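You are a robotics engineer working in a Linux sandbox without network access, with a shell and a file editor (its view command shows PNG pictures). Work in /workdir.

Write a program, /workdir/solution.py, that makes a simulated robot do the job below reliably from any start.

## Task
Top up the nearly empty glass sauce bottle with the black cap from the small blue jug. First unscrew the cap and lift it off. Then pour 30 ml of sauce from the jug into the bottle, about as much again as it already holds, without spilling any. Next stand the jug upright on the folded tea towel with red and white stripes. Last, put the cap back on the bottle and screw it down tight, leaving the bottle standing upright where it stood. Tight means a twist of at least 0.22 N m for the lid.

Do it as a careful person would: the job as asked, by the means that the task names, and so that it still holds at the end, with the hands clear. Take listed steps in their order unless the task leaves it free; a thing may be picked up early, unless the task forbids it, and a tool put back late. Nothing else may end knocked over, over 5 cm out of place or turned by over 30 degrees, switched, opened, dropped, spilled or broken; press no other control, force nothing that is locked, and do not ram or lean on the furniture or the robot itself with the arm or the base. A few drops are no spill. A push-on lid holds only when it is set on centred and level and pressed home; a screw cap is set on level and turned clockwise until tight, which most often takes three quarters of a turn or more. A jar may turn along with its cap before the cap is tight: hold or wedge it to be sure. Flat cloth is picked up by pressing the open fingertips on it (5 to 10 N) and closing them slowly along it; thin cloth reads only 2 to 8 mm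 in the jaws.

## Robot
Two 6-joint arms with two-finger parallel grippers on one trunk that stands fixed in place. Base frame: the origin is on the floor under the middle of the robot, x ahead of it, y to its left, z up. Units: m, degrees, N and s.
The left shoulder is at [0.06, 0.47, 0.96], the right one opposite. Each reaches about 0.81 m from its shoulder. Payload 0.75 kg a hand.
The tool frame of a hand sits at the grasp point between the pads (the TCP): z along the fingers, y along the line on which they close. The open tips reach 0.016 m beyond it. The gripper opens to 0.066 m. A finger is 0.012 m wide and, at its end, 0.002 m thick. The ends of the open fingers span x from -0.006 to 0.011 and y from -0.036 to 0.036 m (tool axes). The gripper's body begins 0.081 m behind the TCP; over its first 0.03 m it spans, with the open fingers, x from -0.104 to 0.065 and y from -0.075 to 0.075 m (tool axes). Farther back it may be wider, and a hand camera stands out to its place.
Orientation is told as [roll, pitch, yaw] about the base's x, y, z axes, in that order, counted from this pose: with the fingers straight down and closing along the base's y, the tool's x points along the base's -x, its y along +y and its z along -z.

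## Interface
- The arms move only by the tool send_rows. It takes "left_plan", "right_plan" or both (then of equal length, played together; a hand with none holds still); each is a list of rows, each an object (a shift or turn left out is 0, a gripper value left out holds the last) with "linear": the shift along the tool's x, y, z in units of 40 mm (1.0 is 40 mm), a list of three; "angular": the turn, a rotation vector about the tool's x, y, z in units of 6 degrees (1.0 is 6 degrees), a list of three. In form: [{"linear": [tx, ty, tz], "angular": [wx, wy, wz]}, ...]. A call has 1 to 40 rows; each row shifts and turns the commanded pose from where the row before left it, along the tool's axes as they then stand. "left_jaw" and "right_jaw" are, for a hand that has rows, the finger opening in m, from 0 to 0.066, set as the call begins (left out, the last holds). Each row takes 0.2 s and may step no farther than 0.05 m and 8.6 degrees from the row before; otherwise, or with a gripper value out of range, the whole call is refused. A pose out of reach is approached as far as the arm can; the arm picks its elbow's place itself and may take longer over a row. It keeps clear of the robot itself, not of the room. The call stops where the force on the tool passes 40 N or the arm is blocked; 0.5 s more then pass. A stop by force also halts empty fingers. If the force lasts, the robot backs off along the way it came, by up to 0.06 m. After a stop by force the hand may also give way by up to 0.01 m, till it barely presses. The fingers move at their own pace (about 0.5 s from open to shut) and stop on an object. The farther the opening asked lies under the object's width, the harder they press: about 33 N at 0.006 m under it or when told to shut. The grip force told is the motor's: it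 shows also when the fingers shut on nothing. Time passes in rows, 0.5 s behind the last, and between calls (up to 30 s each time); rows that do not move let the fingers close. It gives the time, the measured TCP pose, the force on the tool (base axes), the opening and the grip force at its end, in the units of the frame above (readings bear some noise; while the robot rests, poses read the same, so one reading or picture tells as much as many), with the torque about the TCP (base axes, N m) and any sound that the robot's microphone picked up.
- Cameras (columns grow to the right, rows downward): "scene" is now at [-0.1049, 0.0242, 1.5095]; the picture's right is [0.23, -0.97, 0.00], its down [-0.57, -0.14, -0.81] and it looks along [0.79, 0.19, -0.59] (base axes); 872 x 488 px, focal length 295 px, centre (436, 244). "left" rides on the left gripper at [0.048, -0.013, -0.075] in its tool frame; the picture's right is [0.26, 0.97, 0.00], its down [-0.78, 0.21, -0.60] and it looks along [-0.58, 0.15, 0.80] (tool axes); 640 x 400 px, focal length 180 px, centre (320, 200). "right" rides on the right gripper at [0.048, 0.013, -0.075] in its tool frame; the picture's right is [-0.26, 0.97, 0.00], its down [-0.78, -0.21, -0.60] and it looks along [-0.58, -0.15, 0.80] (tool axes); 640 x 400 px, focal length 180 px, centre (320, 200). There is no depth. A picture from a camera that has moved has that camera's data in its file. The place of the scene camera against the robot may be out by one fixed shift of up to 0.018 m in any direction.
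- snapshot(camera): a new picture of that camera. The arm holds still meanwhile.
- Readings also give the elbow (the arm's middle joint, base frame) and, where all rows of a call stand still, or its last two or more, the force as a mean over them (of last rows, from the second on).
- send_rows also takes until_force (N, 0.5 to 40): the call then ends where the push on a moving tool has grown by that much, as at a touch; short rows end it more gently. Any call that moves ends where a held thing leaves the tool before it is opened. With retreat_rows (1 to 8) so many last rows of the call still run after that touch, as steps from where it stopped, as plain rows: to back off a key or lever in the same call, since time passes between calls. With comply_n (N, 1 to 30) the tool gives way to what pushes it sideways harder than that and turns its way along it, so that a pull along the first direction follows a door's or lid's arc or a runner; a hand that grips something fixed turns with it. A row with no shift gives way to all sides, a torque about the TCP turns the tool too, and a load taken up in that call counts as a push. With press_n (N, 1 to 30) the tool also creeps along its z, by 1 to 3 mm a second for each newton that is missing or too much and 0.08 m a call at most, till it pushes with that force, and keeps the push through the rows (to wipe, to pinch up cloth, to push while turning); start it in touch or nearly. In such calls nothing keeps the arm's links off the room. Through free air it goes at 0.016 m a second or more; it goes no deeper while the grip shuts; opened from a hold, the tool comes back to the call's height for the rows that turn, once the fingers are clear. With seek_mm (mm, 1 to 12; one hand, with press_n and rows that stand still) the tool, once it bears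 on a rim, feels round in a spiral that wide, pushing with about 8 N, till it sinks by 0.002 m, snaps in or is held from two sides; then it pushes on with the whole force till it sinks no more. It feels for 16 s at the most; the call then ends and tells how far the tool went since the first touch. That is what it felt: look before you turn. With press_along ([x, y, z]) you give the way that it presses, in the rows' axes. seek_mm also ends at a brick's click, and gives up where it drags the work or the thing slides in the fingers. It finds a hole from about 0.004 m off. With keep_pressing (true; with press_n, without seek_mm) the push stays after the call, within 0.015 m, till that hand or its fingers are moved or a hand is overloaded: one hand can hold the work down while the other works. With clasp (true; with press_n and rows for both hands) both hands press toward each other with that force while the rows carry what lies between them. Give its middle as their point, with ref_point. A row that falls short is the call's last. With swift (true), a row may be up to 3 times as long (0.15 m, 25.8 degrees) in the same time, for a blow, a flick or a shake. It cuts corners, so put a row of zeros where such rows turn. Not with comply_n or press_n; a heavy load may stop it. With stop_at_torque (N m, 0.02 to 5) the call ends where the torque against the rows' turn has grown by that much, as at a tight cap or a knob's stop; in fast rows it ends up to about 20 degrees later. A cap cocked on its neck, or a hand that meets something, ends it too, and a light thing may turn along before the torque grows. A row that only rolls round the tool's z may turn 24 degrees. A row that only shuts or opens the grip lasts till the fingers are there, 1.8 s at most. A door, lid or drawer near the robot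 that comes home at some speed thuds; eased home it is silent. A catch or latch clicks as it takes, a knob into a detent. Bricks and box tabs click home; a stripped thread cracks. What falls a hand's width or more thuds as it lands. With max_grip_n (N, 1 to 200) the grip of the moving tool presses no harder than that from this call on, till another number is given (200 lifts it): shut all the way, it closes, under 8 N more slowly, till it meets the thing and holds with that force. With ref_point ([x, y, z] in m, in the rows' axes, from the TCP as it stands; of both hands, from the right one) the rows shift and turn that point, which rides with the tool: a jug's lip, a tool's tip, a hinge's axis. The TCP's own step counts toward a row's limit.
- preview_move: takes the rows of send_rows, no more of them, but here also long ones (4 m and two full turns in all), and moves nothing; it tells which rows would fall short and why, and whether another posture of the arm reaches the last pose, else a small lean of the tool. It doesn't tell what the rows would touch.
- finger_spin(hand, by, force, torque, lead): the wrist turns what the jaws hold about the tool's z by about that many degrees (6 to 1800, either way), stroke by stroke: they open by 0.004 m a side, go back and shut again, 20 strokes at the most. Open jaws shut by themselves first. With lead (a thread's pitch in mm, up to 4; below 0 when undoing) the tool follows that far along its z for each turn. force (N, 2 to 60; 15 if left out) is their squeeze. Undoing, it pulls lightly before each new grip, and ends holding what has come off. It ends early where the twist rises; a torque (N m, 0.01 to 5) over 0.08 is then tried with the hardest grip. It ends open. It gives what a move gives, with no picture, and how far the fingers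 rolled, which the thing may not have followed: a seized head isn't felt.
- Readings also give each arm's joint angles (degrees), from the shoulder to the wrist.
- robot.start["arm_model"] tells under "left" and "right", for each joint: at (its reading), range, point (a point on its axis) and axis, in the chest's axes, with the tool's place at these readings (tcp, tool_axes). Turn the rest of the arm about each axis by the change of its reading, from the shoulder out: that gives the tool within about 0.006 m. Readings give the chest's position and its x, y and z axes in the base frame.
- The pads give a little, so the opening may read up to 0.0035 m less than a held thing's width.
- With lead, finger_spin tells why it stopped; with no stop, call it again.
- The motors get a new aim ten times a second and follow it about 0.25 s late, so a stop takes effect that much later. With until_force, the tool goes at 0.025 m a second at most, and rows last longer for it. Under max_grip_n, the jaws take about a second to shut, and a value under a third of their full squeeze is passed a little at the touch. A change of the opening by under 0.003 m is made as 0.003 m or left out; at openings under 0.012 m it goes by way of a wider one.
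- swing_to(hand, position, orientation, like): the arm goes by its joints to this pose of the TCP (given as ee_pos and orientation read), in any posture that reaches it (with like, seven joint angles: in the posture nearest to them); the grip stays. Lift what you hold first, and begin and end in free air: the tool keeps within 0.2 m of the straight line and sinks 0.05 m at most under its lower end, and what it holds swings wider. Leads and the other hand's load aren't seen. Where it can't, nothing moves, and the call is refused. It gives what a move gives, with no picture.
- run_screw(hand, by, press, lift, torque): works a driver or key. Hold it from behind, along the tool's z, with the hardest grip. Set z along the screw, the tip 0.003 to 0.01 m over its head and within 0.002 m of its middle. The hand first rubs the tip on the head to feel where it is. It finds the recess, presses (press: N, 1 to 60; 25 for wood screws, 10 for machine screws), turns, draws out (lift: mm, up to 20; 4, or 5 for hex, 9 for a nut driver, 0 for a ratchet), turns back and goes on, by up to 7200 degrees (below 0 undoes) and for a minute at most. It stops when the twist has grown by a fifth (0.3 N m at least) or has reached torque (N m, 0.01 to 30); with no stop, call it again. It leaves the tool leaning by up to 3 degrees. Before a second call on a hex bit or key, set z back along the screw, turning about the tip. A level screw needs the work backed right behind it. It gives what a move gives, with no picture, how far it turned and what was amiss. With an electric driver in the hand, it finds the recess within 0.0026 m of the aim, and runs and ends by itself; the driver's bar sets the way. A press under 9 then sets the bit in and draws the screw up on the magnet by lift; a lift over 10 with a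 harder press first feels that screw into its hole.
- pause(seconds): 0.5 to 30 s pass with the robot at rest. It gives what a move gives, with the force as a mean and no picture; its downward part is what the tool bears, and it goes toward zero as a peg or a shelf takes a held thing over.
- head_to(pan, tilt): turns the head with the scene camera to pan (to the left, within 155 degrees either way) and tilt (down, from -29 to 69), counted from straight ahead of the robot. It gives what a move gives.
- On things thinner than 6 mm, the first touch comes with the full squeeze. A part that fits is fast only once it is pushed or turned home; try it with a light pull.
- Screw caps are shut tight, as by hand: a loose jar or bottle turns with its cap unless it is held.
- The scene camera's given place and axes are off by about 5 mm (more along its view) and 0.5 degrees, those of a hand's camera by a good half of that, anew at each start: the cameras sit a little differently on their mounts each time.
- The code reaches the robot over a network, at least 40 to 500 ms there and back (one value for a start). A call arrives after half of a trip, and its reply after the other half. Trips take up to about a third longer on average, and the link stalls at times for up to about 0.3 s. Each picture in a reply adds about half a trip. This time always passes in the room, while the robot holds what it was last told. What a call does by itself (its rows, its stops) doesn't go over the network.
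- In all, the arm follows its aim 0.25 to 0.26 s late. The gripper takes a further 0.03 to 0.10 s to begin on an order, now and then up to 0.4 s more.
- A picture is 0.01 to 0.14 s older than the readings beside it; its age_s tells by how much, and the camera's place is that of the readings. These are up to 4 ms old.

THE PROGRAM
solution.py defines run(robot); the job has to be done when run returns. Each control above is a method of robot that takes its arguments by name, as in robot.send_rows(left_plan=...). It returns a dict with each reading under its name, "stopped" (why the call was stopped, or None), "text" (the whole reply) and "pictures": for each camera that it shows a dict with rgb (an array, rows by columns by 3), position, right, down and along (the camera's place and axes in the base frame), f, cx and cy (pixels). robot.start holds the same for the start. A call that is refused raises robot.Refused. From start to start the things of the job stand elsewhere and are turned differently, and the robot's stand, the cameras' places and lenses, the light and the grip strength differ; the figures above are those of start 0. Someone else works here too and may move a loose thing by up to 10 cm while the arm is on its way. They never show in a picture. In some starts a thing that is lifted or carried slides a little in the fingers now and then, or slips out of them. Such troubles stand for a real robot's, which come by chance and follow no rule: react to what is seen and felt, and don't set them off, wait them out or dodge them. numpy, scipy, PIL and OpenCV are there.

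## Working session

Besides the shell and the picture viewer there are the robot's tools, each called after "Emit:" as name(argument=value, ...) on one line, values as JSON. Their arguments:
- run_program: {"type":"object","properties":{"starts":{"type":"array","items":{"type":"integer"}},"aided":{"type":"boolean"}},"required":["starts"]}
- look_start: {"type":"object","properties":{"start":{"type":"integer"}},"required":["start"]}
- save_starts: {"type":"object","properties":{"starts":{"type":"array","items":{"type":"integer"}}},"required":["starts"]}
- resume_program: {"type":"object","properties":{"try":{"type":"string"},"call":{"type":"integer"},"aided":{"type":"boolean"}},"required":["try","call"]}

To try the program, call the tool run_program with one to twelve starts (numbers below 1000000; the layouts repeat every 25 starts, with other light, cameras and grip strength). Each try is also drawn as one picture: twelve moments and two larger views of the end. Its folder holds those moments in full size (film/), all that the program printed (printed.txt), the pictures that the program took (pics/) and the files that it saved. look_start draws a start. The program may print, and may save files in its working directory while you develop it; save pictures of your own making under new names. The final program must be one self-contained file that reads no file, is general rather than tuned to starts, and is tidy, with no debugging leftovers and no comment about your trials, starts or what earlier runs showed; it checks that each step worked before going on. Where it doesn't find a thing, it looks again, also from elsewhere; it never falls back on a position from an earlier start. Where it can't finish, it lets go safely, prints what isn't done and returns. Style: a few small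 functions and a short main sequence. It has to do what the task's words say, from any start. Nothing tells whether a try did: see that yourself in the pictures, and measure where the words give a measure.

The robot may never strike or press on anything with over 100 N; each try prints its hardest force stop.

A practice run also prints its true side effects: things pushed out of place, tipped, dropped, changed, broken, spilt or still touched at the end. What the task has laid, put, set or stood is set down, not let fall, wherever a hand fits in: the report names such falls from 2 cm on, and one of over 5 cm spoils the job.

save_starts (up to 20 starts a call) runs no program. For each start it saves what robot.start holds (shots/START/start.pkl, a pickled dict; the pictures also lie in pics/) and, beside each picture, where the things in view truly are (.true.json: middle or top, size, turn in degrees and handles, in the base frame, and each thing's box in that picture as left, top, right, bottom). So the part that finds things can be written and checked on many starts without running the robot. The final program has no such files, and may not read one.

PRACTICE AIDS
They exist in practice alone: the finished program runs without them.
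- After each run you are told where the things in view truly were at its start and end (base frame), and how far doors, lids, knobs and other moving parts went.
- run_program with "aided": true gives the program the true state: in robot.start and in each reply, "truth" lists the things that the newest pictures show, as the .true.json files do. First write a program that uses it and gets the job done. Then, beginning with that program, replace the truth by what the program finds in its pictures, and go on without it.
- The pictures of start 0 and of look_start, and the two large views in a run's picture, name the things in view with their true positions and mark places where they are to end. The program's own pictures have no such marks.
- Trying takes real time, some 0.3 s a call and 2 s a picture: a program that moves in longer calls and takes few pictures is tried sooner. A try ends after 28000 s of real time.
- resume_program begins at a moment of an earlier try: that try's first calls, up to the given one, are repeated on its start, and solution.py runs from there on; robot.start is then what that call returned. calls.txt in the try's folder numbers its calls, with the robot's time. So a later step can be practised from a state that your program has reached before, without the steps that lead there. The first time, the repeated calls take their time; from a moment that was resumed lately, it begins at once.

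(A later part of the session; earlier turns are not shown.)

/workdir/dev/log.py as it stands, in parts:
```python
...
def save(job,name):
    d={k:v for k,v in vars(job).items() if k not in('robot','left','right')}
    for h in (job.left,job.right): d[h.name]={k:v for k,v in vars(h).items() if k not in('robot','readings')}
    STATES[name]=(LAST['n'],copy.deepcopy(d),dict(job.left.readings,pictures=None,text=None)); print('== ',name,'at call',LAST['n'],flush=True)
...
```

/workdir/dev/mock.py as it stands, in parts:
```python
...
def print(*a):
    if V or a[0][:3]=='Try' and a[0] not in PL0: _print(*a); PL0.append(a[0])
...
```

```bash
cd /workdir; ls runs | tail -30; ls runs/029_start7; cat runs/029_start7/printed.txt | cut -c1-220 | head -230
```

```text
025_start3
025_start6
026_start16
026_start3
026_start6
027_start0
027_start1
027_start16
027_start2
027_start4
027_start5
027_start8
027_start9
028_start11
028_start21
028_start22
028_start28
028_start3
029_start0
029_start1
029_start11
029_start13
029_start2
029_start4
029_start6
029_start7
030_start0
030_start1
030_start13
030_start7
calls.txt
film
film.png
pics
printed.txt
shots.pkl
solution.py
states.pkl
times.txt
==  lift_bottle at call 0
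[1] #0 lift_bottle/fetch_bottle/seek scene q0.44 [503.  47.] -59 
plan take the bottle [0, 22] [1.1 1.  1.7]
[4] #1 lift_bottle/fetch_bottle q0.43 [ -5 -17  -6] [-2  2 -1] 
[8] #2 lift_bottle/fetch_bottle q0.33 [ 7  4 -3] [0 1 0] 
[13] lift_bottle/fetch_bottle left grip 0.0238 hot s[509  32 999]y35.0t1 cream[511 155 965]y-178.0t0 lid[ 509   31 1079]y35.0t1
[16] #3 lift_bottle/fetch_bottle/check q0.32 [ 3 -2  3] [-1 -3  3] 
[23] #4 lift_bottle q0.38 [ 5 -1 -1] [ 3 -2  3] 
[25] #5 lift_bottle q0.39 [0 2 0] [1 0 1] 
[28] lift_bottle right grip 0.0464 hot s[ 305   64 1139]y-2.0t3 cream[511 155 965]y-178.0t0 lid[ 304   59 1219]y-2.0t3
[29] lift_bottle/let_go left grip 0.0656 hot s[ 304   64 1139]y-2.0t3 cream[511 155 965]y-178.0t0 lid[ 303   59 1218]y-2.0t3
[32] #6 lift_bottle/check q0.33 [0 3 1] [-1  0 -1] 
==  move_jug at call 33
[34] #7 move_jug/seek scene q0.55 [526. 170.] 2 
plan move the jug [array([0.36, 0.14]), 15, 1] [1.3 2.6 1.5 1.6 0.4 0.8]
[37] #8 move_jug q0.54 [-6 -3  5] [-2  3  0] 
[42] #9 move_jug q0.53 [ 7  0 -2] [0 0 0] 
[46] #10 move_jug q0.51 [0 2 1] [-1  0  0] 
[49] move_jug left grip 0.0609 hot s[ 355 -359 1230]y-42.0t1 cream[511 155 965]y-179.0t0 lid[ 355 -361 1309]y-42.0t1
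[53] #11 move_jug/check q0.43 [2 1 0] [1 1 0] 
[57] #12 move_jug/check q0.42 [1 0 0] [ 1  0 -1] 
[71] move_jug/set_down/let_go left grip 0.066 hot s[ 355 -359 1230]y-42.0t1 cream[348 117 965]y-165.0t0 lid[ 355 -361 1310]y-42.0t1
[75] #13 move_jug/seek scene q0.60 [365. 136.] 16 
plan take the jug's handle [1] [2.7 1.4 1.7]
==  unscrew at call 75
[81] #14 unscrew/grip_cap/offer/check q0.30 [ 0 -1  0] [0 1 2] 
[82] #15 unscrew/grip_cap q0.25 [-9 -5 14] [ 0  1 -5] 
[85] #16 unscrew/grip_cap q0.27 [ 1 -1 -3] [-1  0 -1] 
[88] #17 unscrew/grip_cap q0.26 [1 1 0] [0 0 0] 
[90] unscrew/grip_cap left grip 0.0286 hot s[ 277   76 1127]y1.0t28 cream[348 117 965]y-165.0t0 lid[ 260  110 1197]y1.0t28
[91] #18 unscrew/grip_cap/check q0.29 [ 1  1 -1] [0 0 0] 
rise 0.015041258030378035
==  stand_bottle at call 99
[100] #19 stand_bottle/seek scene q0.60 [365. 136.] 16 
plan take the jug's handle [1] [2.7 1.4 1.7]
[103] #20 stand_bottle/check q0.31 [-2 -1  0] [ 0  0 -1] 
[117] stand_bottle/set_down/let_go right grip 0.066 hot s[452  24 999]y-45.0t0 cream[348 117 965]y-165.0t0 lid[ 298  473 1150]y-141.0t2
==  pour at call 120
[121] #21 pour/fetch_jug/seek scene q0.60 [365. 136.] 16 
plan take the jug's handle [1] [2.7 1.1 1.7]
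[124] #22 pour/fetch_jug q0.44 [8 8 0] [-3  1 -1] 
[127] #23 pour/fetch_jug q0.42 [-4  2  2] [ 0 -2 -2] 
[129] #24 pour/fetch_jug q0.29 [ 0 -1  1] [0 0 1] 
[132] pour/fetch_jug right grip 0.0088 hot s[452  24 999]y-45.0t0 cream[347 118 965]y-168.0t0 lid[ 298  473 1150]y-141.0t2
[135] #25 pour/fetch_jug/check q0.30 [ 1 -4 -3] [ 0  1 -1] 
[139] #26 pour/seek scene q0.35 [448.  38.] -131 
[143] #27 pour/watch q0.37 [ 8 -3 15] [-2 -2 -5] 
[145] #28 pour/watch q0.37 [ 0  0 -1] [ 0  0 -1] 
[151] #29 pour/trickle q0.42 [ 2 15 -3] [-5  7  3] 
pour 21.6 30.0 lip [-29.2  14.9  73.1] [-7.7 23.6  2.4] next 23.5
[155] #30 pour/trickle q0.34 [0 0 4] [ 0 -1  0] 
pour 22.0 29.4 lip [ 0.1 -0.9 44.8] [ 0.7 22.5 -0.3] next 27.0
[160] #31 pour/trickle q0.38 [-1  1 -2] [ 0 -1  0] 
pour 21.4 30.3 lip [-1.7 -1.5 17.2] [ 0.4 26.  -0.5] next 30.5
[165] #32 pour/trickle q0.39 [-1  0  0] [0 0 0] 
pour 21.4 30.3 lip [-2.   0.1 17.5] [ 0.3 30.5 -0.1] next 34.0
[169] #33 pour/trickle q0.39 [0 0 2] [0 0 0] 
pour 21.4 30.3 lip [ 0.6 -0.5 18.6] [ 0.2 33.8 -0.1] next 37.5
[172] #34 pour/trickle q0.39 [ 0 -1  0] [0 0 0] 
pour 21.4 30.3 lip [ 0.3 -0.9 14.9] [ 0.1 37.7 -0.1] next 41.0
[175] #35 pour/trickle q0.39 [-1 -1  0] [0 0 0] 
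pour 21.4 30.3 lip [-0.1 -1.8 14.4] [ 0.3 41.  -0.1] next 44.5
[179] #36 pour/trickle q0.41 [ 0 -2  1] [0 0 0] 
pour 21.2 30.6 lip [-1.4 -2.2 14.8] [-0.1 44.4  0.1] next 48.0
[184] #37 pour/trickle q0.44 [0 0 0] [0 0 0] 
pour 21.2 30.6 lip [-1.8 -0.6 14.2] [ 0.3 48.2 -0.1] next 51.5
[187] #38 pour/trickle q0.46 [0 0 1] [0 0 0] 
pour 24.2 26.1 lip [-0.5  0.4 14.1] [ 0.3 51.2 -0.5] next 55.0
[190] #39 pour/trickle q0.46 [0 0 0] [0 0 0] 
pour 36.6 7.4 lip [-0.6  1.5 13.2] [ 0.1 55.  -0. ] next 57.56395348837212
[196] #40 pour/trickle q0.47 [0 0 0] [ 0 -1 -1] 
pour 36.4 7.7 lip [-2.1  2.1 15.9] [ 1.  57.3  0.1] next 60.23325581395355
[202] #41 pour/trickle q0.51 [0 0 1] [0 0 0] 
pour 36.6 7.4 lip [-1.7 -0.5 14.2] [ 0.3 60.4  0.1] next 62.79720930232567
[206] #42 pour/trickle q0.49 [0 0 0] [0 0 0] 
pour 36.2 8.0 lip [-2.9  0.9 13.1] [ 0.  62.9  0.3] next 65.57186046511639
[209] #43 pour/trickle q0.52 [0 0 0] [0 0 0] 
pour 37.2 6.4 lip [-2.3  1.3 14. ] [ 0.2 65.5  0.3] next 67.8197674418606
[212] #44 pour/trickle q0.48 [0 0 1] [0 0 0] 
pour 39.4 3.1 lip [-1.8  1.  14.4] [-0.2 67.9  0.5] next 68.90883720930249
==  rest_jug at call 227
[228] #45 rest_jug/seek scene q0.34 [449.  39.] -131 
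[229] #46 rest_jug/check q0.34 [-1 -2  0] [-1  1 -4] 
plan stand the jug on the towel [array([ 0.5 , -0.12]), 30] [1.1 0.8 3.  1.1 2. ]
[246] rest_jug/set_down/let_go right grip 0.0321 hot s[452  24 999]y-45.0t0 cream[ 488 -143  981]y-154.0t0 lid[ 299  473 1151]y-141.0t2
[250] #47 rest_jug scene q0.59 [ 499. -118.] 26 [-1.  2. -0.]
==  screw_on at call 250
[251] #48 screw_on/fetch_open_bottle/seek scene q0.34 [448.  38.] -131 
plan take the open bottle [80] [3.5 0.1 2.4]
[254] #49 screw_on/fetch_open_bottle q0.28 [ 2 -4 -2] [ 0 -1  3] 
[259] #50 screw_on/fetch_open_bottle q0.25 [0 3 0] [ -2   1 -10] 
[264] #51 screw_on/fetch_open_bottle q0.29 [0 1 0] [-1  0  9] 
[268] screw_on/fetch_open_bottle right grip 0.0466 hot s[454  23 999]y-45.0t1 cream[ 499 -118  961]y174.0t96 lid[ 299  473 1151]y-141.0t2
[271] #52 screw_on/fetch_open_bottle/check q0.41 [0 2 0] [ 1 -1  1] 
[283] #53 screw_on/seat_cap/offer/check q0.30 [0 0 0] [ 0  0 -1] 
[286] #54 screw_on/seat_cap q0.36 [-7 -4 13] [ 0  1 -4] 
[288] #55 screw_on/seat_cap q0.33 [1 1 0] [ 0  0 -1] 
[290] #56 screw_on/seat_cap q0.35 [ 0  1 -1] [0 0 0] 
touch -3.846028293529508 -2.6216430086286326 sunk 9.90354615464728
[297] screw_on/roll/send ['stopped in row 16 (left hand): the held thing left the tool; the commanded pose is now the measured one']
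turned 275.2019103025766 False [-0.07, 0.08, 0.0]
rise 0.016563355976268124
[302] screw_on/withdraw/let_go left grip 0.0477 hot s[ 286   66 1126]y-7.0t36 cream[ 499 -118  961]y174.0t96 lid[ 273  112 1193]y160.0t36
Trying to put the cap back on and screw it tight: the cap is not tight.
[304] recover/let_go left grip 0.0477 hot s[ 285   66 1126]y-7.0t36 cream[ 499 -118  961]y174.0t96 lid[ 273  112 1193]y160.0t36
==  screw_on at call 306
[309] #57 screw_on/grip_cap/offer/check q0.25 [ 1 -3  3] [-5  0 -4] 
[310] #58 screw_on/grip_cap q0.29 [-11  -9  18] [-5  1 -6] 
[315] #59 screw_on/grip_cap q0.29 [ 5  0 -4] [2 0 1] 
[319] #60 screw_on/grip_cap q0.27 [1 3 1] [-1  0  1] 
[321] screw_on/grip_cap left grip 0.0282 hot s[ 285   66 1124]y-7.0t36 cream[ 499 -118  961]y174.0t96 lid[ 271  112 1191]y161.0t36
[322] #61 screw_on/grip_cap/check q0.23 [1 1 0] [0 0 1] 
[322] #62 screw_on/grip_cap/check q0.26 [2 0 0] [-1 -1  2] 
[324] screw_on/roll/send ['stopped in row 8 (left hand): the torque grew by the amount asked; the commanded pose is now the measured one']
turned 550.3372266619383 True [-0.1, -0.04, -0.07]
rise 0.00041731060597727243
[327] screw_on/withdraw/let_go left grip 0.0482 hot s[ 282   68 1127]y-9.0t36 cream[ 499 -118  961]y174.0t96 lid[ 269  112 1192]y-126.0t36
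==  return_bottle at call 329
[332] #63 return_bottle/check q0.30 [ 0 -3 -1] [-3  0 23] 
[334] #64 return_bottle q0.14 [40 20 -1] [-2  0 -5] 
[334] #65 return_bottle q0.14 [34 25  0] [-3  1 23] 
Trying to stand the bottle where it stood: the left hand does not see its thing where it should be.
[335] recover/let_go left grip 0.066 hot s[ 300   56 1136]y-11.0t3 cream[ 499 -118  961]y174.0t96 lid[ 302   60 1216]y-117.0t3
==  return_bottle at call 338
[340] #66 return_bottle/check q0.31 [0 0 0] [ 0  0 10] 
[342] #67 return_bottle q0.25 [ 14 -15 -10] [ 0 -1  9] 
[342] #68 return_bottle q0.25 [ 14 -14 -10] [-1 -2 10] 
[345] #69 return_bottle q0.25 [-4  8  8] [0 0 7] 
[345] #70 return_bottle q0.23 [-4  9  8] [-1 -3  7] 
[347] return_bottle left grip 0.024 hot s[ 301   58 1138]y-11.0t2 cream[ 499 -118  961]y174.0t96 lid[ 303   56 1217]y-117.0t2
[348] return_bottle/let_go right grip 0.0658 hot s[ 301   58 1138]y-11.0t2 cream[ 499 -118  961]y174.0t96 lid[ 303   56 1217]y-117.0t2
[353] #71 return_bottle/check q0.22 [-1  3  5] [-1  0  0] 
[353] #72 return_bottle/check q0.20 [ 2 11  6] [11 -2  1] 
[364] return_bottle/set_down/let_go left grip 0.0656 hot s[488  23 999]y17.0t0 cream[ 499 -118  961]y174.0t96 lid[ 488   23 1078]y-90.0t0
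[368] #73 return_bottle scene q0.40 [484.  37.] -75 [-20. -10.  -0.]
Done.
calls 368 clock 1016.4 real 6994 {'snapshot': 230.7, 'send_rows': 6160.0, 'pause': 229.0} cpu 261 00:03:56
```

```bash
cd /workdir; cat dev/S.py dev/sh.py dev/x5.py dev/x6.py dev/pz.py dev/mix.py dev/e8.py; cat runs/030_start7/printed.txt | cut -c1-200 | head -60
```

```text
import os,json,pickle,glob
from PIL import Image,ImageDraw
for _f in ('a_geom','b_vis','c_fit','d_scene','f_plan'):
    if os.path.exists(f'/workdir/src/{_f}.py'): exec(compile(open(f'/workdir/src/{_f}.py').read(),_f,'exec'))
from mont import mont
np.set_printoptions(suppress=True,linewidth=200,precision=4)
def load(f):
    d=json.load(open(f[:-4]+'.json')); d['rgb']=np.array(Image.open(f).convert('RGB')); return d
def rpy(o,p): return shift(*p)@turn(z=o[2])@turn(y=o[1])@turn(x=o[0])@turn(y=180)
NOM={1:put(turn(-31.14,-23.99,72.45),np.array([.0482,-.0128,-.0747])),-1:put(turn(-25.67,-33.38,100.81),np.array([.0482,.0128,-.0747]))}
def tool_of(pic,side): return View(pic).pose@inv(NOM[side])
def truth(s):
    t=json.load(open(f'/workdir/shots/{s}/pics/000_scene.true.json'))['things']; g=lambda n:[x for x in t if x['name']==n][0]
    b,j,w=g('hot sauce bottle'),g('cream jug'),g('folded tea towel')
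    return dict(bottle=shift(*b['centre'][:2],.915)@turn(z=b['yaw']-90),jug=shift(*j['centre'][:2],.915)@turn(z=j['yaw']+180)@shift(.018),towel=shift(*w['centre'][:2],.932)@turn(z=w['yaw']))
def overlay(view,items,k=3,pad=25,gamma=.7,flip=False,size=None):
    U=[view.project(P) for sh,T in items for _,P,_ in outlines(view,[Part(*p) for p in sh],T,2.5)]; A=np.vstack(U)
    h,w=view.rgb.shape[:2]; lo=np.clip(A.min(0)-pad,0,[w-20,h-20]).astype(int); hi=np.clip(A.max(0)+pad,20,[w,h]).astype(int)
    if size: k=min(size[0]/(hi-lo)[0],size[1]/(hi-lo)[1])
    im=Image.fromarray((255*(view.rgb/255)**gamma*(.75+.25*view.clear[...,None])).astype(np.uint8)).crop((*lo,*hi)).resize(tuple(((hi-lo)*k).astype(int)),Image.BICUBIC); d=ImageDraw.Draw(im)
    for i,u in enumerate(U):
        for x,y in (u-lo)*k: d.rectangle([x-.6,y-.6,x+.4,y+.4],fill=[(0,255,0),(255,0,255),(0,255,255),(255,255,0)][i%4])
    return im.rotate(180) if flip else im
from S import *
import sys
def shots(run): return pickle.load(open(glob.glob(f'/workdir/runs/{run}' if 'start' in run else f'/workdir/runs/{run}*')[0]+'/shots.pkl','rb'))
def view_of(s):
    c=s['cam']; v=View(dict(rgb=s['rgb'],f=s['f'],cx=s['c'][0],cy=s['c'][1],right=c[:3,0],down=c[:3,1],along=c[:3,2],position=c[:3,3])); v.clear=s['clear'].astype(np.float32); return v
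if __name__=='__main__':
    S_=shots(sys.argv[1]); idx=eval(sys.argv[2]) if len(sys.argv)>2 else range(len(S_)); cols=int(sys.argv[3]) if len(sys.argv)>3 else 5; pad=int(sys.argv[4]) if len(sys.argv)>4 else 15
    mont([overlay(view_of(S_[i]),[(S_[i]['shape'],S_[i]['T'])],flip=True,size=(1500//cols,1500//cols*3//4),pad=pad) for i in idx],'/tmp/a.png',cols,labels=[f"{i} {S_[i]['tag']} {S_[i]['q']:.2f}" for i in idx])
from sh import *
def strip(v,B,near):
    eye=apply(inv(B),v.pose[:3,3]); L=np.arange(70,0,-.2); arc=bearing(eye)+(0 if near else 180)+np.linspace(-70,70,110)*(1 if near else -1)
    px=v.project(apply(B,[circle(l,22,arc) for l in L])); im=(255*(sample(v.rgb,px)/255)**.55).astype(np.uint8)
    for z in range(10,70,10): im[int((70-z)*5),:8]=(0,255,0); im[int((70-z)*5),-8:]=(0,255,0)
    if not near: im[int((70-gauge(v,B))*5),:20]=(0,255,255)
    return im
if __name__=='__main__':
    S_=shots('029_start7'); B=S_[28]['T']; I=range(35,45)
    top=[np.hstack([strip(view_of(S_[i]),B,n) for i in I]) for n in (1,0)]
    row=[]
    for i in I:
        v=view_of(S_[i]); J=S_[i]['T']; lip=apply(J,[.0385,0,.1]); F=put(upright(B)@turn(z=-30),lip)
        P=np.stack(np.mgrid[.01:-.06:-.0002,-.011:.011:.0002,0:1][[1,2,0]],-1)[:,:,0]
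        im=(255*(sample(v.rgb,v.project(apply(F,P)))/255)**.7).astype(np.uint8); im[::6,55]=(0,255,0); im[::12,30]=(255,0,255); row.append(im[:350,:110])
    Image.fromarray(np.vstack(top+[np.hstack(row)])).resize((1540,1470),Image.BICUBIC).save('/tmp/a.png')
from x5 import *
L=[('029_start2',38),('029_start2',60),('029_start6',43),('029_start6',54),('029_start11',29),('029_start7',28),('029_start7',49),('029_start7',1),('029_start0',1),('029_start1',1),('029_start4',1),('029_start11',1),('029_start13',1),('029_start2',1)]
rows=[[],[]]
for r,i in L:
    s=shots(r)[i]; v=view_of(s); e=apply(inv(s['T']),v.pose[:3,3]); print(r,i,e.round(3),round(bearing(e)),gauge(v,s['T']))
    for n in (1,0): rows[1-n].append(strip(v,s['T'],n))
Image.fromarray(np.vstack([np.hstack(r) for r in rows])).save('/tmp/a.png')
from sh import *
S_=shots(sys.argv[1]); idx=eval(sys.argv[2]); bi=int(sys.argv[3]); cols=int(sys.argv[4]); z=float(sys.argv[5]); ims=[]
for i in idx:
    s=S_[i]; v=view_of(s); B=S_[bi]['T']; pts=v.project(apply(B,box((-35,35),(-35,35),(-10,200)))); lo=np.maximum(pts.min(0),0).astype(int); hi=pts.max(0).astype(int)
    if not ims: L,H=lo,hi
    im=cv2.resize(np.ascontiguousarray((255*(s['rgb'][L[1]:H[1],L[0]:H[0]]/255)**.7).astype(np.uint8)),None,fx=z,fy=z,interpolation=cv2.INTER_CUBIC)
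    if i==idx[0] or len(sys.argv)>6:
      for sh,T,c in((S_[bi]['shape'],B,(0,255,0)),(s['shape'],s['T'],(255,0,255))):
        for _,P,_ in outlines(v,[Part(*p) for p in sh],T,2.5):
            for u in (v.project(P)-L)*z: cv2.circle(im,tuple(u.astype(int)),1,c,-1)
    cv2.putText(im,str(i),(3,15),0,.5,(255,255,0),1); ims.append(im)
while len(ims)%cols: ims.append(ims[0]*0)
Image.fromarray(np.vstack([np.hstack(ims[k:k+cols]) for k in range(0,len(ims),cols)])).save('/tmp/a.png')
from sh import *
ims=[]; z=float(sys.argv[3]) if len(sys.argv)>3 else 1; cols=int(sys.argv[2])
for run,i in eval(sys.argv[1]):
    s=shots(run)[i]; v=view_of(s); im=cv2.resize((255*(s['rgb']/255)**.7).astype(np.uint8),(int(640*z),int(400*z)),interpolation=cv2.INTER_CUBIC); k=np.array([640,400])*z/s['rgb'].shape[1::-1]
    for _,P,_ in outlines(v,[Part(*p) for p in s['shape']],s['T'],4):
        for u in v.project(P)*k: cv2.circle(im,tuple(u.astype(int)),1,(0,255,0),-1)
    cv2.putText(im,f"{run} {i} {s['q']:.2f}",(3,15),0,.5,(255,255,0),1); ims.append(im)
while len(ims)%cols: ims.append(ims[0]*0)
Image.fromarray(np.vstack([np.hstack(ims[k:k+cols]) for k in range(0,len(ims),cols)])).save('/tmp/b.png')

def _run(robot):
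    readings=dict(robot.start); h=Hand(robot,'right',readings)
    def torques():
        q=h.joints; T=forward(-1,q); w=np.r_[readings['right_ft_force'],readings['right_moment']]; out=[]
        for k in range(6):
            d=np.zeros(6); d[k]=.01; U=forward(-1,q+d); out.append(np.r_[(U-T)[:3,3],np.radians(spin(U@inv(T)))]@w/np.radians(.01))
        return np.round(out,2)
    q=np.array([55,25,75,0,20,0.]); h.swing(forward(-1,q))
    for name,d in (('rest',(0,0)),('sh up',(-3,0)),('el bend',(0,4)),('sh down',(3,0)),('el out',(0,-4)),('retract',(-3,5)),('extend',(3,-5)),('go',(10,-22)),('sh up',(-3,0)),('el bend',(0,4)),('extend',(3,-5)),('retract',(-3,5))):
        q0=h.joints; q=q0+[0,*d,0,0,0]
        try: h.follow(np.linspace(q0,q,3 if name!='go' else 8)[1:],rest=name in('go','rest'))
        except Trouble as e: print('STOP')
        print(name,h.joints[1:3].round(1),round(norm(readings['right_ft_force'])),torques()[:3],end=' | ')
rest [25.1 74.5] 13 [-0.31  1.1   3.49] | sh up [22.8 74.4] 9 [-0.48  5.31  4.05] | el bend [22.8 78.1] 11 [ 0.06 -1.57 -3.36] | sh down [25.6 78.1] 8 [-0.67 -1.9   0.48] | el out [25.7 73.9] 6 [0.02 
```

```bash
cd /workdir/dev; export OMP_NUM_THREADS=1 OPENBLAS_NUM_THREADS=1; python3 x5.py; cp /tmp/a.png /tmp/a1.png; python3 pz.py 029_start7 "[30,36,38,39,40,42,44]" 28 7 1.6; cp /tmp/a.png /tmp/a2.png
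```

```text
(no output)
```

View /tmp/a1.png

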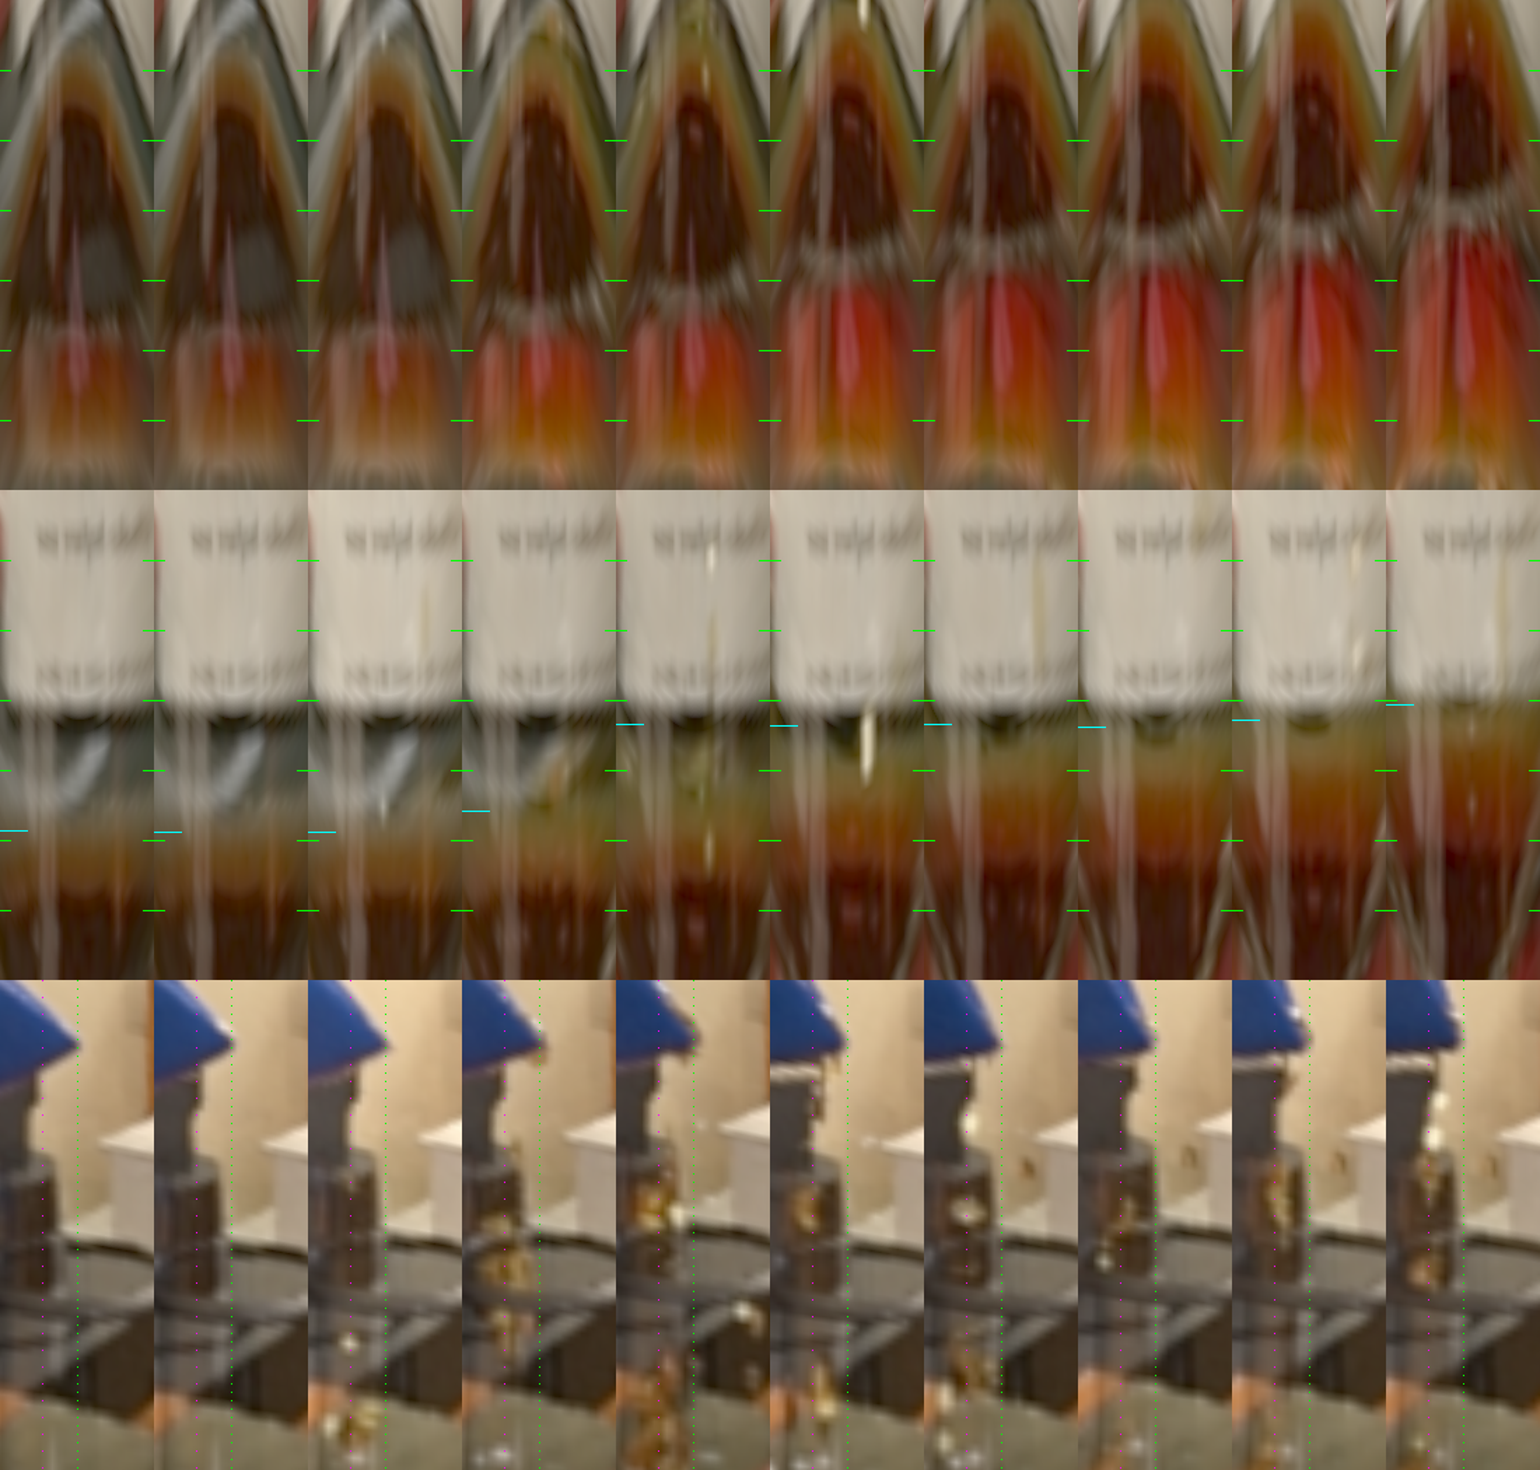

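View /tmp/a2.png

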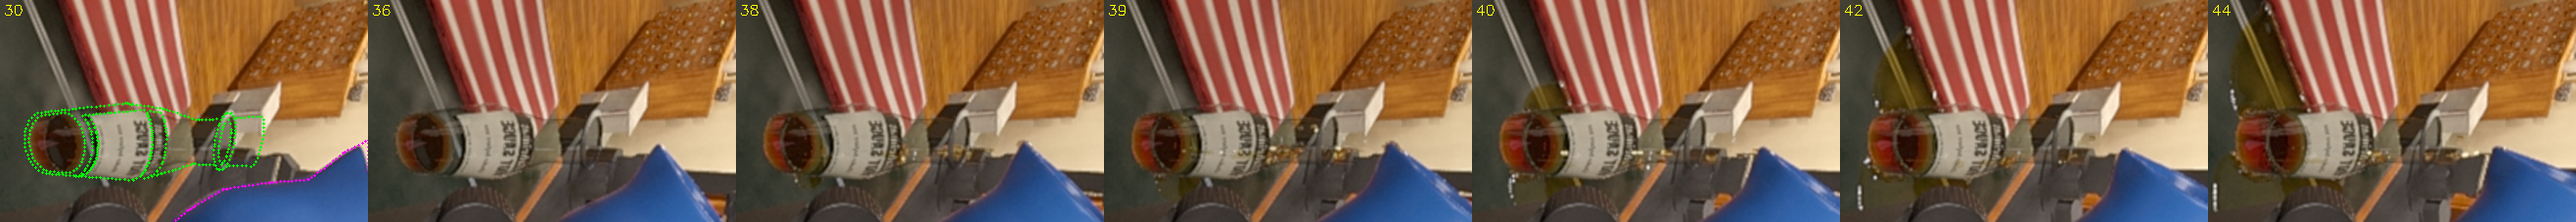

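```bash
cd /workdir/dev; for f in x1 x2 x3 x4; do echo "--- $f"; cat $f.py; done; ls ../runs/029_start7/pics | wc -l; ls ../runs/029_start7/pics | grep scene.png; ls ../runs/029_start7/film; for r in ../runs/02[5-9]*; do echo $r $(grep -c "^pour" $r/printed.txt) $(ls $r/pics | grep -c scene.png); done
```

```text
--- x1
from sh import *
S_=shots('029_start7')
print([t for t in S_[39]['truth'] if t['name'] in('cream jug','hot sauce bottle')])
for s in (0,1,13,2,4,6,7,11):
    S_=shots(f'029_start{s}')
    for x in S_:
        if x['tag']=='pour' and x['args'][:1]==(0.01,) or (s==1 and x is S_[-1]):
            r=x['readings']; print(s,r['right_joint angles'],r['right_ft_force'],r['right_moment'],r['right_ee_pos'])
--- x2
from sh import *
S_=shots('029_start7'); B=S_[28]['T']; g=lambda s,n:[t for t in s['truth'] if t['name']==n][0]
r=S_[25]['readings']; held=inv(rpy(r['right_orientation'],r['right_ee_pos']))@S_[25]['T']; C=np.array([-.0181,0,.0504]); SRC=[.030,0,.1]
for i in range(29,45):
    s=S_[i]; J=s['T']; j,b=g(s,'cream jug'),g(s,'hot sauce bottle'); r=s['readings']; R=rpy(r['right_orientation'],r['right_ee_pos'])@held
    T=shift(*j['centre'])@turn(z=j['yaw']+180)@turn(y=j['tilt'])@shift(*-C); f=lambda v:(apply(turn(z=34),v)*1000).round(1)
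    print(i,'src true',f(apply(T,SRC)-[.452,.024,1.083]),'R-true: centre',f(apply(R,C)-j['centre']),'src',f(apply(R,SRC)-apply(T,SRC)),'L-true centre',f(apply(J,C)-j['centre']),'rot',spin(inv(T)@R).round(1),spin(inv(T)@J).round(1))
print('mouth L-true',f(apply(B,[0,0,.168])-[.452,.024,1.083]),'foot',f(B[:3,3]-[.452,.024,.915]),spin(B@turn(z=135)))
--- x3
from sh import *
ims=[]
for run,i,side in (('029_start7',25,1),('029_start6',40,-1)):
    s=shots(run)[i]; v=view_of(s); im=(255*(s['rgb']/255)**.7).astype(np.uint8).copy()
    for _,P,_ in outlines(v,JUG,s['T'],4):
        for u in v.project(P): cv2.circle(im,tuple(u.astype(int)),1,(0,255,0),-1)
    for tilt,c in ((35,(255,255,0)),(55,(255,0,255))):
        B=s['T']@inv(pouring(0,tilt,.02,-.005))
        for _,P,_ in outlines(v,bottle_shape(capped=False),B,4):
            for u in v.project(P): cv2.circle(im,tuple(u.astype(int)),1,c,-1)
    print(apply(inv(s['T']),s['cam'][:3,3])); ims.append(im)
Image.fromarray(np.hstack(ims)).save('/tmp/a.png')
--- x4
from sh import *
S_=shots('029_start7'); B=S_[28]['T']; g=lambda s,n:[t for t in s['truth'] if t['name']==n][0]
C=np.array([-.0181,0,.0504]); SRC=[.030,0,.1]; f=lambda v:(apply(turn(z=34),v)*1000).round(1)
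for i in range(30,45):
    s=S_[i]; v=view_of(s); J=s['T']; j=g(s,'cream jug'); T=shift(*j['centre'])@turn(z=j['yaw']+180)@turn(y=j['tilt'])@shift(*-C)
    for k in range(3): J,q=fit(v,JUG,J,J,[.05]*3+[30]*3)
    b=B
    for k in range(3): b,qb=fit(v,bottle_shape(22 if i<39 else 30,capped=False),b,b,[.05]*3+[30]*3)
    print(i,'q%.2f'%q,'centre',f(apply(J,C)-j['centre']),'src',f(apply(J,SRC)-apply(T,SRC)),'rot',f(spin(J@inv(T))/1000),'| q%.2f'%qb,'mouth',f(apply(b,[0,0,.168])-[.452,.024,1.083]),'foot',f(b[:3,3]-[.452,.024,.915]))
146
000_scene.png
001_scene.png
046_scene.png
095_scene.png
125_scene.png
149_scene.png
169_scene.png
265_scene.png
288_scene.png
289_scene.png
414_scene.png
00_0s.png
01_44s.png
02_92s.png
03_163s.png
04_225s.png
05_314s.png
06_404s.png
07_560s.png
08_678s.png
09_794s.png
10_946s.png
11_1017s.png
../runs/025_start16 0 2
../runs/025_start3 0 2
../runs/025_start6 0 2
../runs/026_start16 0 2
../runs/026_start3 0 2
../runs/026_start6 0 2
../runs/027_start0 0 2
../runs/027_start1 0 2
../runs/027_start16 0 2
../runs/027_start2 0 2
../runs/027_start4 0 2
../runs/027_start5 0 2
../runs/027_start8 0 2
../runs/027_start9 0 2
../runs/028_start11 0 2
../runs/028_start21 0 2
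../runs/028_start22 0 2
../runs/028_start28 0 2
../runs/028_start3 0 2
../runs/029_start0 0 6
../runs/029_start1 0 6
../runs/029_start11 0 11
../runs/029_start13 0 6
../runs/029_start2 0 12
../runs/029_start4 0 12
../runs/029_start6 0 13
../runs/029_start7 16 11
```

```bash
cd /workdir/dev; export OMP_NUM_THREADS=1 OPENBLAS_NUM_THREADS=1; python3 x2.py; python3 -c "
from PIL import Image
a=Image.open('../runs/029_start7/film/06_404s.png'); b=Image.open('../runs/029_start7/film/07_560s.png'); print(a.size)
w,h=a.size; c=Image.new('RGB',(w*2,h)); c.paste(a,(0,0)); c.paste(b,(w,0)); c.save('/tmp/a.png')"; head -c 1500 ../runs/029_start7/calls.txt; sed -n '139,160p' ../runs/029_start7/calls.txt | cut -c1-150
```

```text
29 src true [-42.1 -12.2  77.2] R-true: centre [ 1.6  0.9 -0.6] src [0.3 7.7 1.7] L-true centre [ 4.5 10.8 13.2] rot [-1.8 -2.1  6.3] [-10.7   1.3   6.3]
30 src true [ -9.8 -15.1  43. ] R-true: centre [ 1.8  0.  -0.1] src [-0.2 -0.   4. ] L-true centre [ 4.1  7.1 16.1] rot [ 6.  -3.8  6.4] [-2.3 -1.4  6.1]
31 src true [ -9.9 -14.1  18.5] R-true: centre [ 2.5  0.6 -0.9] src [1.  1.9 3.1] L-true centre [ 3.7  5.  12.9] rot [ 4.6 -3.5  6.7] [-3.  -1.9  5.7]
32 src true [ -9.2 -13.5  19.9] R-true: centre [ 1.6  0.8 -1.6] src [0.7 2.5 1.6] L-true centre [ 2.7  6.7 12.7] rot [ 4.  -2.6  6.3] [-3.  -1.5  4.9]
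33 src true [ -7.  -13.8  21.4] R-true: centre [ 2.2  0.8 -1.5] src [1.6 3.2 1.4] L-true centre [ 3.   6.4 13.3] rot [ 3.5 -2.4  6.6] [-3.5 -1.1  4.7]
34 src true [ -6.9 -14.4  17.7] R-true: centre [ 2.1  1.  -1.5] src [1.5 4.1 1.8] L-true centre [ 3.1  6.4 13.6] rot [ 2.7 -2.6  6.8] [-3.9 -1.3  4.4]
35 src true [ -6.4 -13.3  18.1] R-true: centre [ 1.3  1.4 -2. ] src [0.9 4.1 1.2] L-true centre [ 2.5  5.6 13.5] rot [ 2.7 -2.5  6.2] [-3.3 -0.9  3.5]
36 src true [ -7.5 -13.   19.5] R-true: centre [ 1.2  1.2 -2.4] src [1.  4.6 0.5] L-true centre [ 2.6  4.4 13.2] rot [ 2.  -2.3  6.3] [-4.  -0.6  3.4]
37 src true [ -7.7 -10.8  18.6] R-true: centre [ 1.2  0.8 -2.1] src [1.2 4.5 0.9] L-true centre [ 2.7  4.3 13.6] rot [ 1.9 -2.3  6.5] [-3.7 -0.7  3.1]
38 src true [ -6.5 -11.   19. ] R-true: centre [ 1.4  1.6 -2.6] src [1.5 5.8 0.6] L-true centre [ 2.9  6.1 13.5] rot [ 1.4 -2.5  6.6] [-3.7 -0.8  2.5]
39 src true [-6.  -9.3 19.4] R-true: centre [ 0.9  0.9 -2.8] src [ 1.   5.2 -0.4] L-true centre [ 2.8  6.1 13.4] rot [ 1.3 -1.8  6.6] [-3.4 -0.   2. ]
40 src true [-7.4 -8.7 21.9] R-true: centre [ 0.8  1.2 -3. ] src [ 1.   5.2 -0.4] L-true centre [ 2.7  7.5 13. ] rot [ 1.8 -2.   6.8] [-2.  -0.6  1.8]
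41 src true [ -6.4 -11.2  20.3] R-true: centre [ 0.6  1.2 -2.9] src [ 0.8  6.  -0.5] L-true centre [ 2.7  7.2 13.3] rot [ 0.7 -1.8  6.6] [-2.7 -0.6  1.3]
42 src true [ -7.9 -10.3  18.8] R-true: centre [ 1.   1.3 -3.4] src [ 1.5  6.5 -0.5] L-true centre [ 3.1  7.4 13.3] rot [ 0.2 -2.2  6.6] [-3.  -1.   1.2]
43 src true [-6.8 -8.9 19.4] R-true: centre [ 0.5  1.4 -3. ] src [1.2 6.  0.2] L-true centre [ 2.7  7.8 13.5] rot [ 0.9 -2.5  6.6] [-2.  -1.4  0.7]
44 src true [-6.3 -9.2 21.1] R-true: centre [ 0.6  1.1 -3.9] src [ 1.3  5.8 -1.2] L-true centre [ 3.   7.6 12.8] rot [ 0.7 -2.2  6.4] [-2.5 -1.   0.5]
mouth L-true [ 2.9  0.3 12.9] foot [ 8.7 -1.  13. ] [-1.4194 -1.4293 -2.239 ]
(640, 400)
1 0.7 s snapshot
2 11.8 s send_rows
3 14.1 s send_rows
4 14.3 s snapshot
5 22.0 s send_rows
6 23.7 s send_rows
7 25.4 s send_rows
8 25.6 s snapshot
9 32.2 s send_rows
10 33.9 s send_rows
11 35.8 s send_rows
12 37.5 s send_rows
13 39.5 s send_rows
14 42.4 s send_rows
15 44.1 s send_rows
16 44.3 s snapshot
17 51.1 s send_rows
18 52.8 s send_rows
19 54.5 s send_rows
20 57.8 s send_rows
21 59.5 s send_rows
22 66.2 s send_rows
23 66.5 s snapshot
24 71.0 s send_rows
25 71.2 s snapshot
26 77.0 s send_rows
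27 78.7 s send_rows
28 80.4 s send_rows
29 82.1 s send_rows
30 85.7 s send_rows
31 92.0 s send_rows
32 92.2 s snapshot
33 100.1 s send_rows
34 100.3 s snapshot
35 135.5 s send_rows
36 137.9 s send_rows
37 138.1 s snapshot
38 143.6 s send_rows
39 145.3 s send_rows
40 147.0 s send_rows
41 148.7 s send_rows
42 148.9 s snapshot
43 153.0 s send_rows
44 154.9 s send_rows
45 156.7 s send_rows
46 156.9 s snapshot
47 161.0 s send_rows
48 162.7 s send_rows
49 164.4 s send_rows
50 167.1 s send_rows
51 168.8 s send_rows
52 170.6 s send_rows
53 170.8 s snapshot
54 174.8 s send_rows
55 178.9 s send_rows
56 180.7 s send_rows
57 180.8 s snapshot
58 184.0 s send_rows
59 185.7 s send_rows
60 186.7 s send_rows
61 187.6 s send_rows
62 188.4 s send_rows
63 189.4 s send_rows
64 190.3 s send_rows
65 191.2 s send_rows
66 192.1 s send_rows
67 193.0 s send_rows
68 193.9 s send_rows
69 194.8 s send_rows
70 196.5 s send_rows
71 198.2 s send_rows
72 201.2 s send_rows
73 203.9 s send_rows
74 210.8 s send_rows
7139 403.9 s snapshot
140 419.6 s send_rows
141 422.2 s send_rows
142 424.7 s send_rows
143 424.9 s snapshot
144 430.5 s send_rows
145 430.7 s snapshot
146 437.7 s send_rows
147 439.4 s send_rows
148 441.1 s send_rows
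149 443.8 s send_rows
150 445.5 s send_rows
151 445.7 s snapshot
152 452.7 s send_rows
153 454.4 s send_rows
154 455.6 s pause
155 455.8 s snapshot
156 459.1 s send_rows
157 460.8 s send_rows
158 462.5 s send_rows
159 463.7 s pause
160 463.9 s snapshot
```

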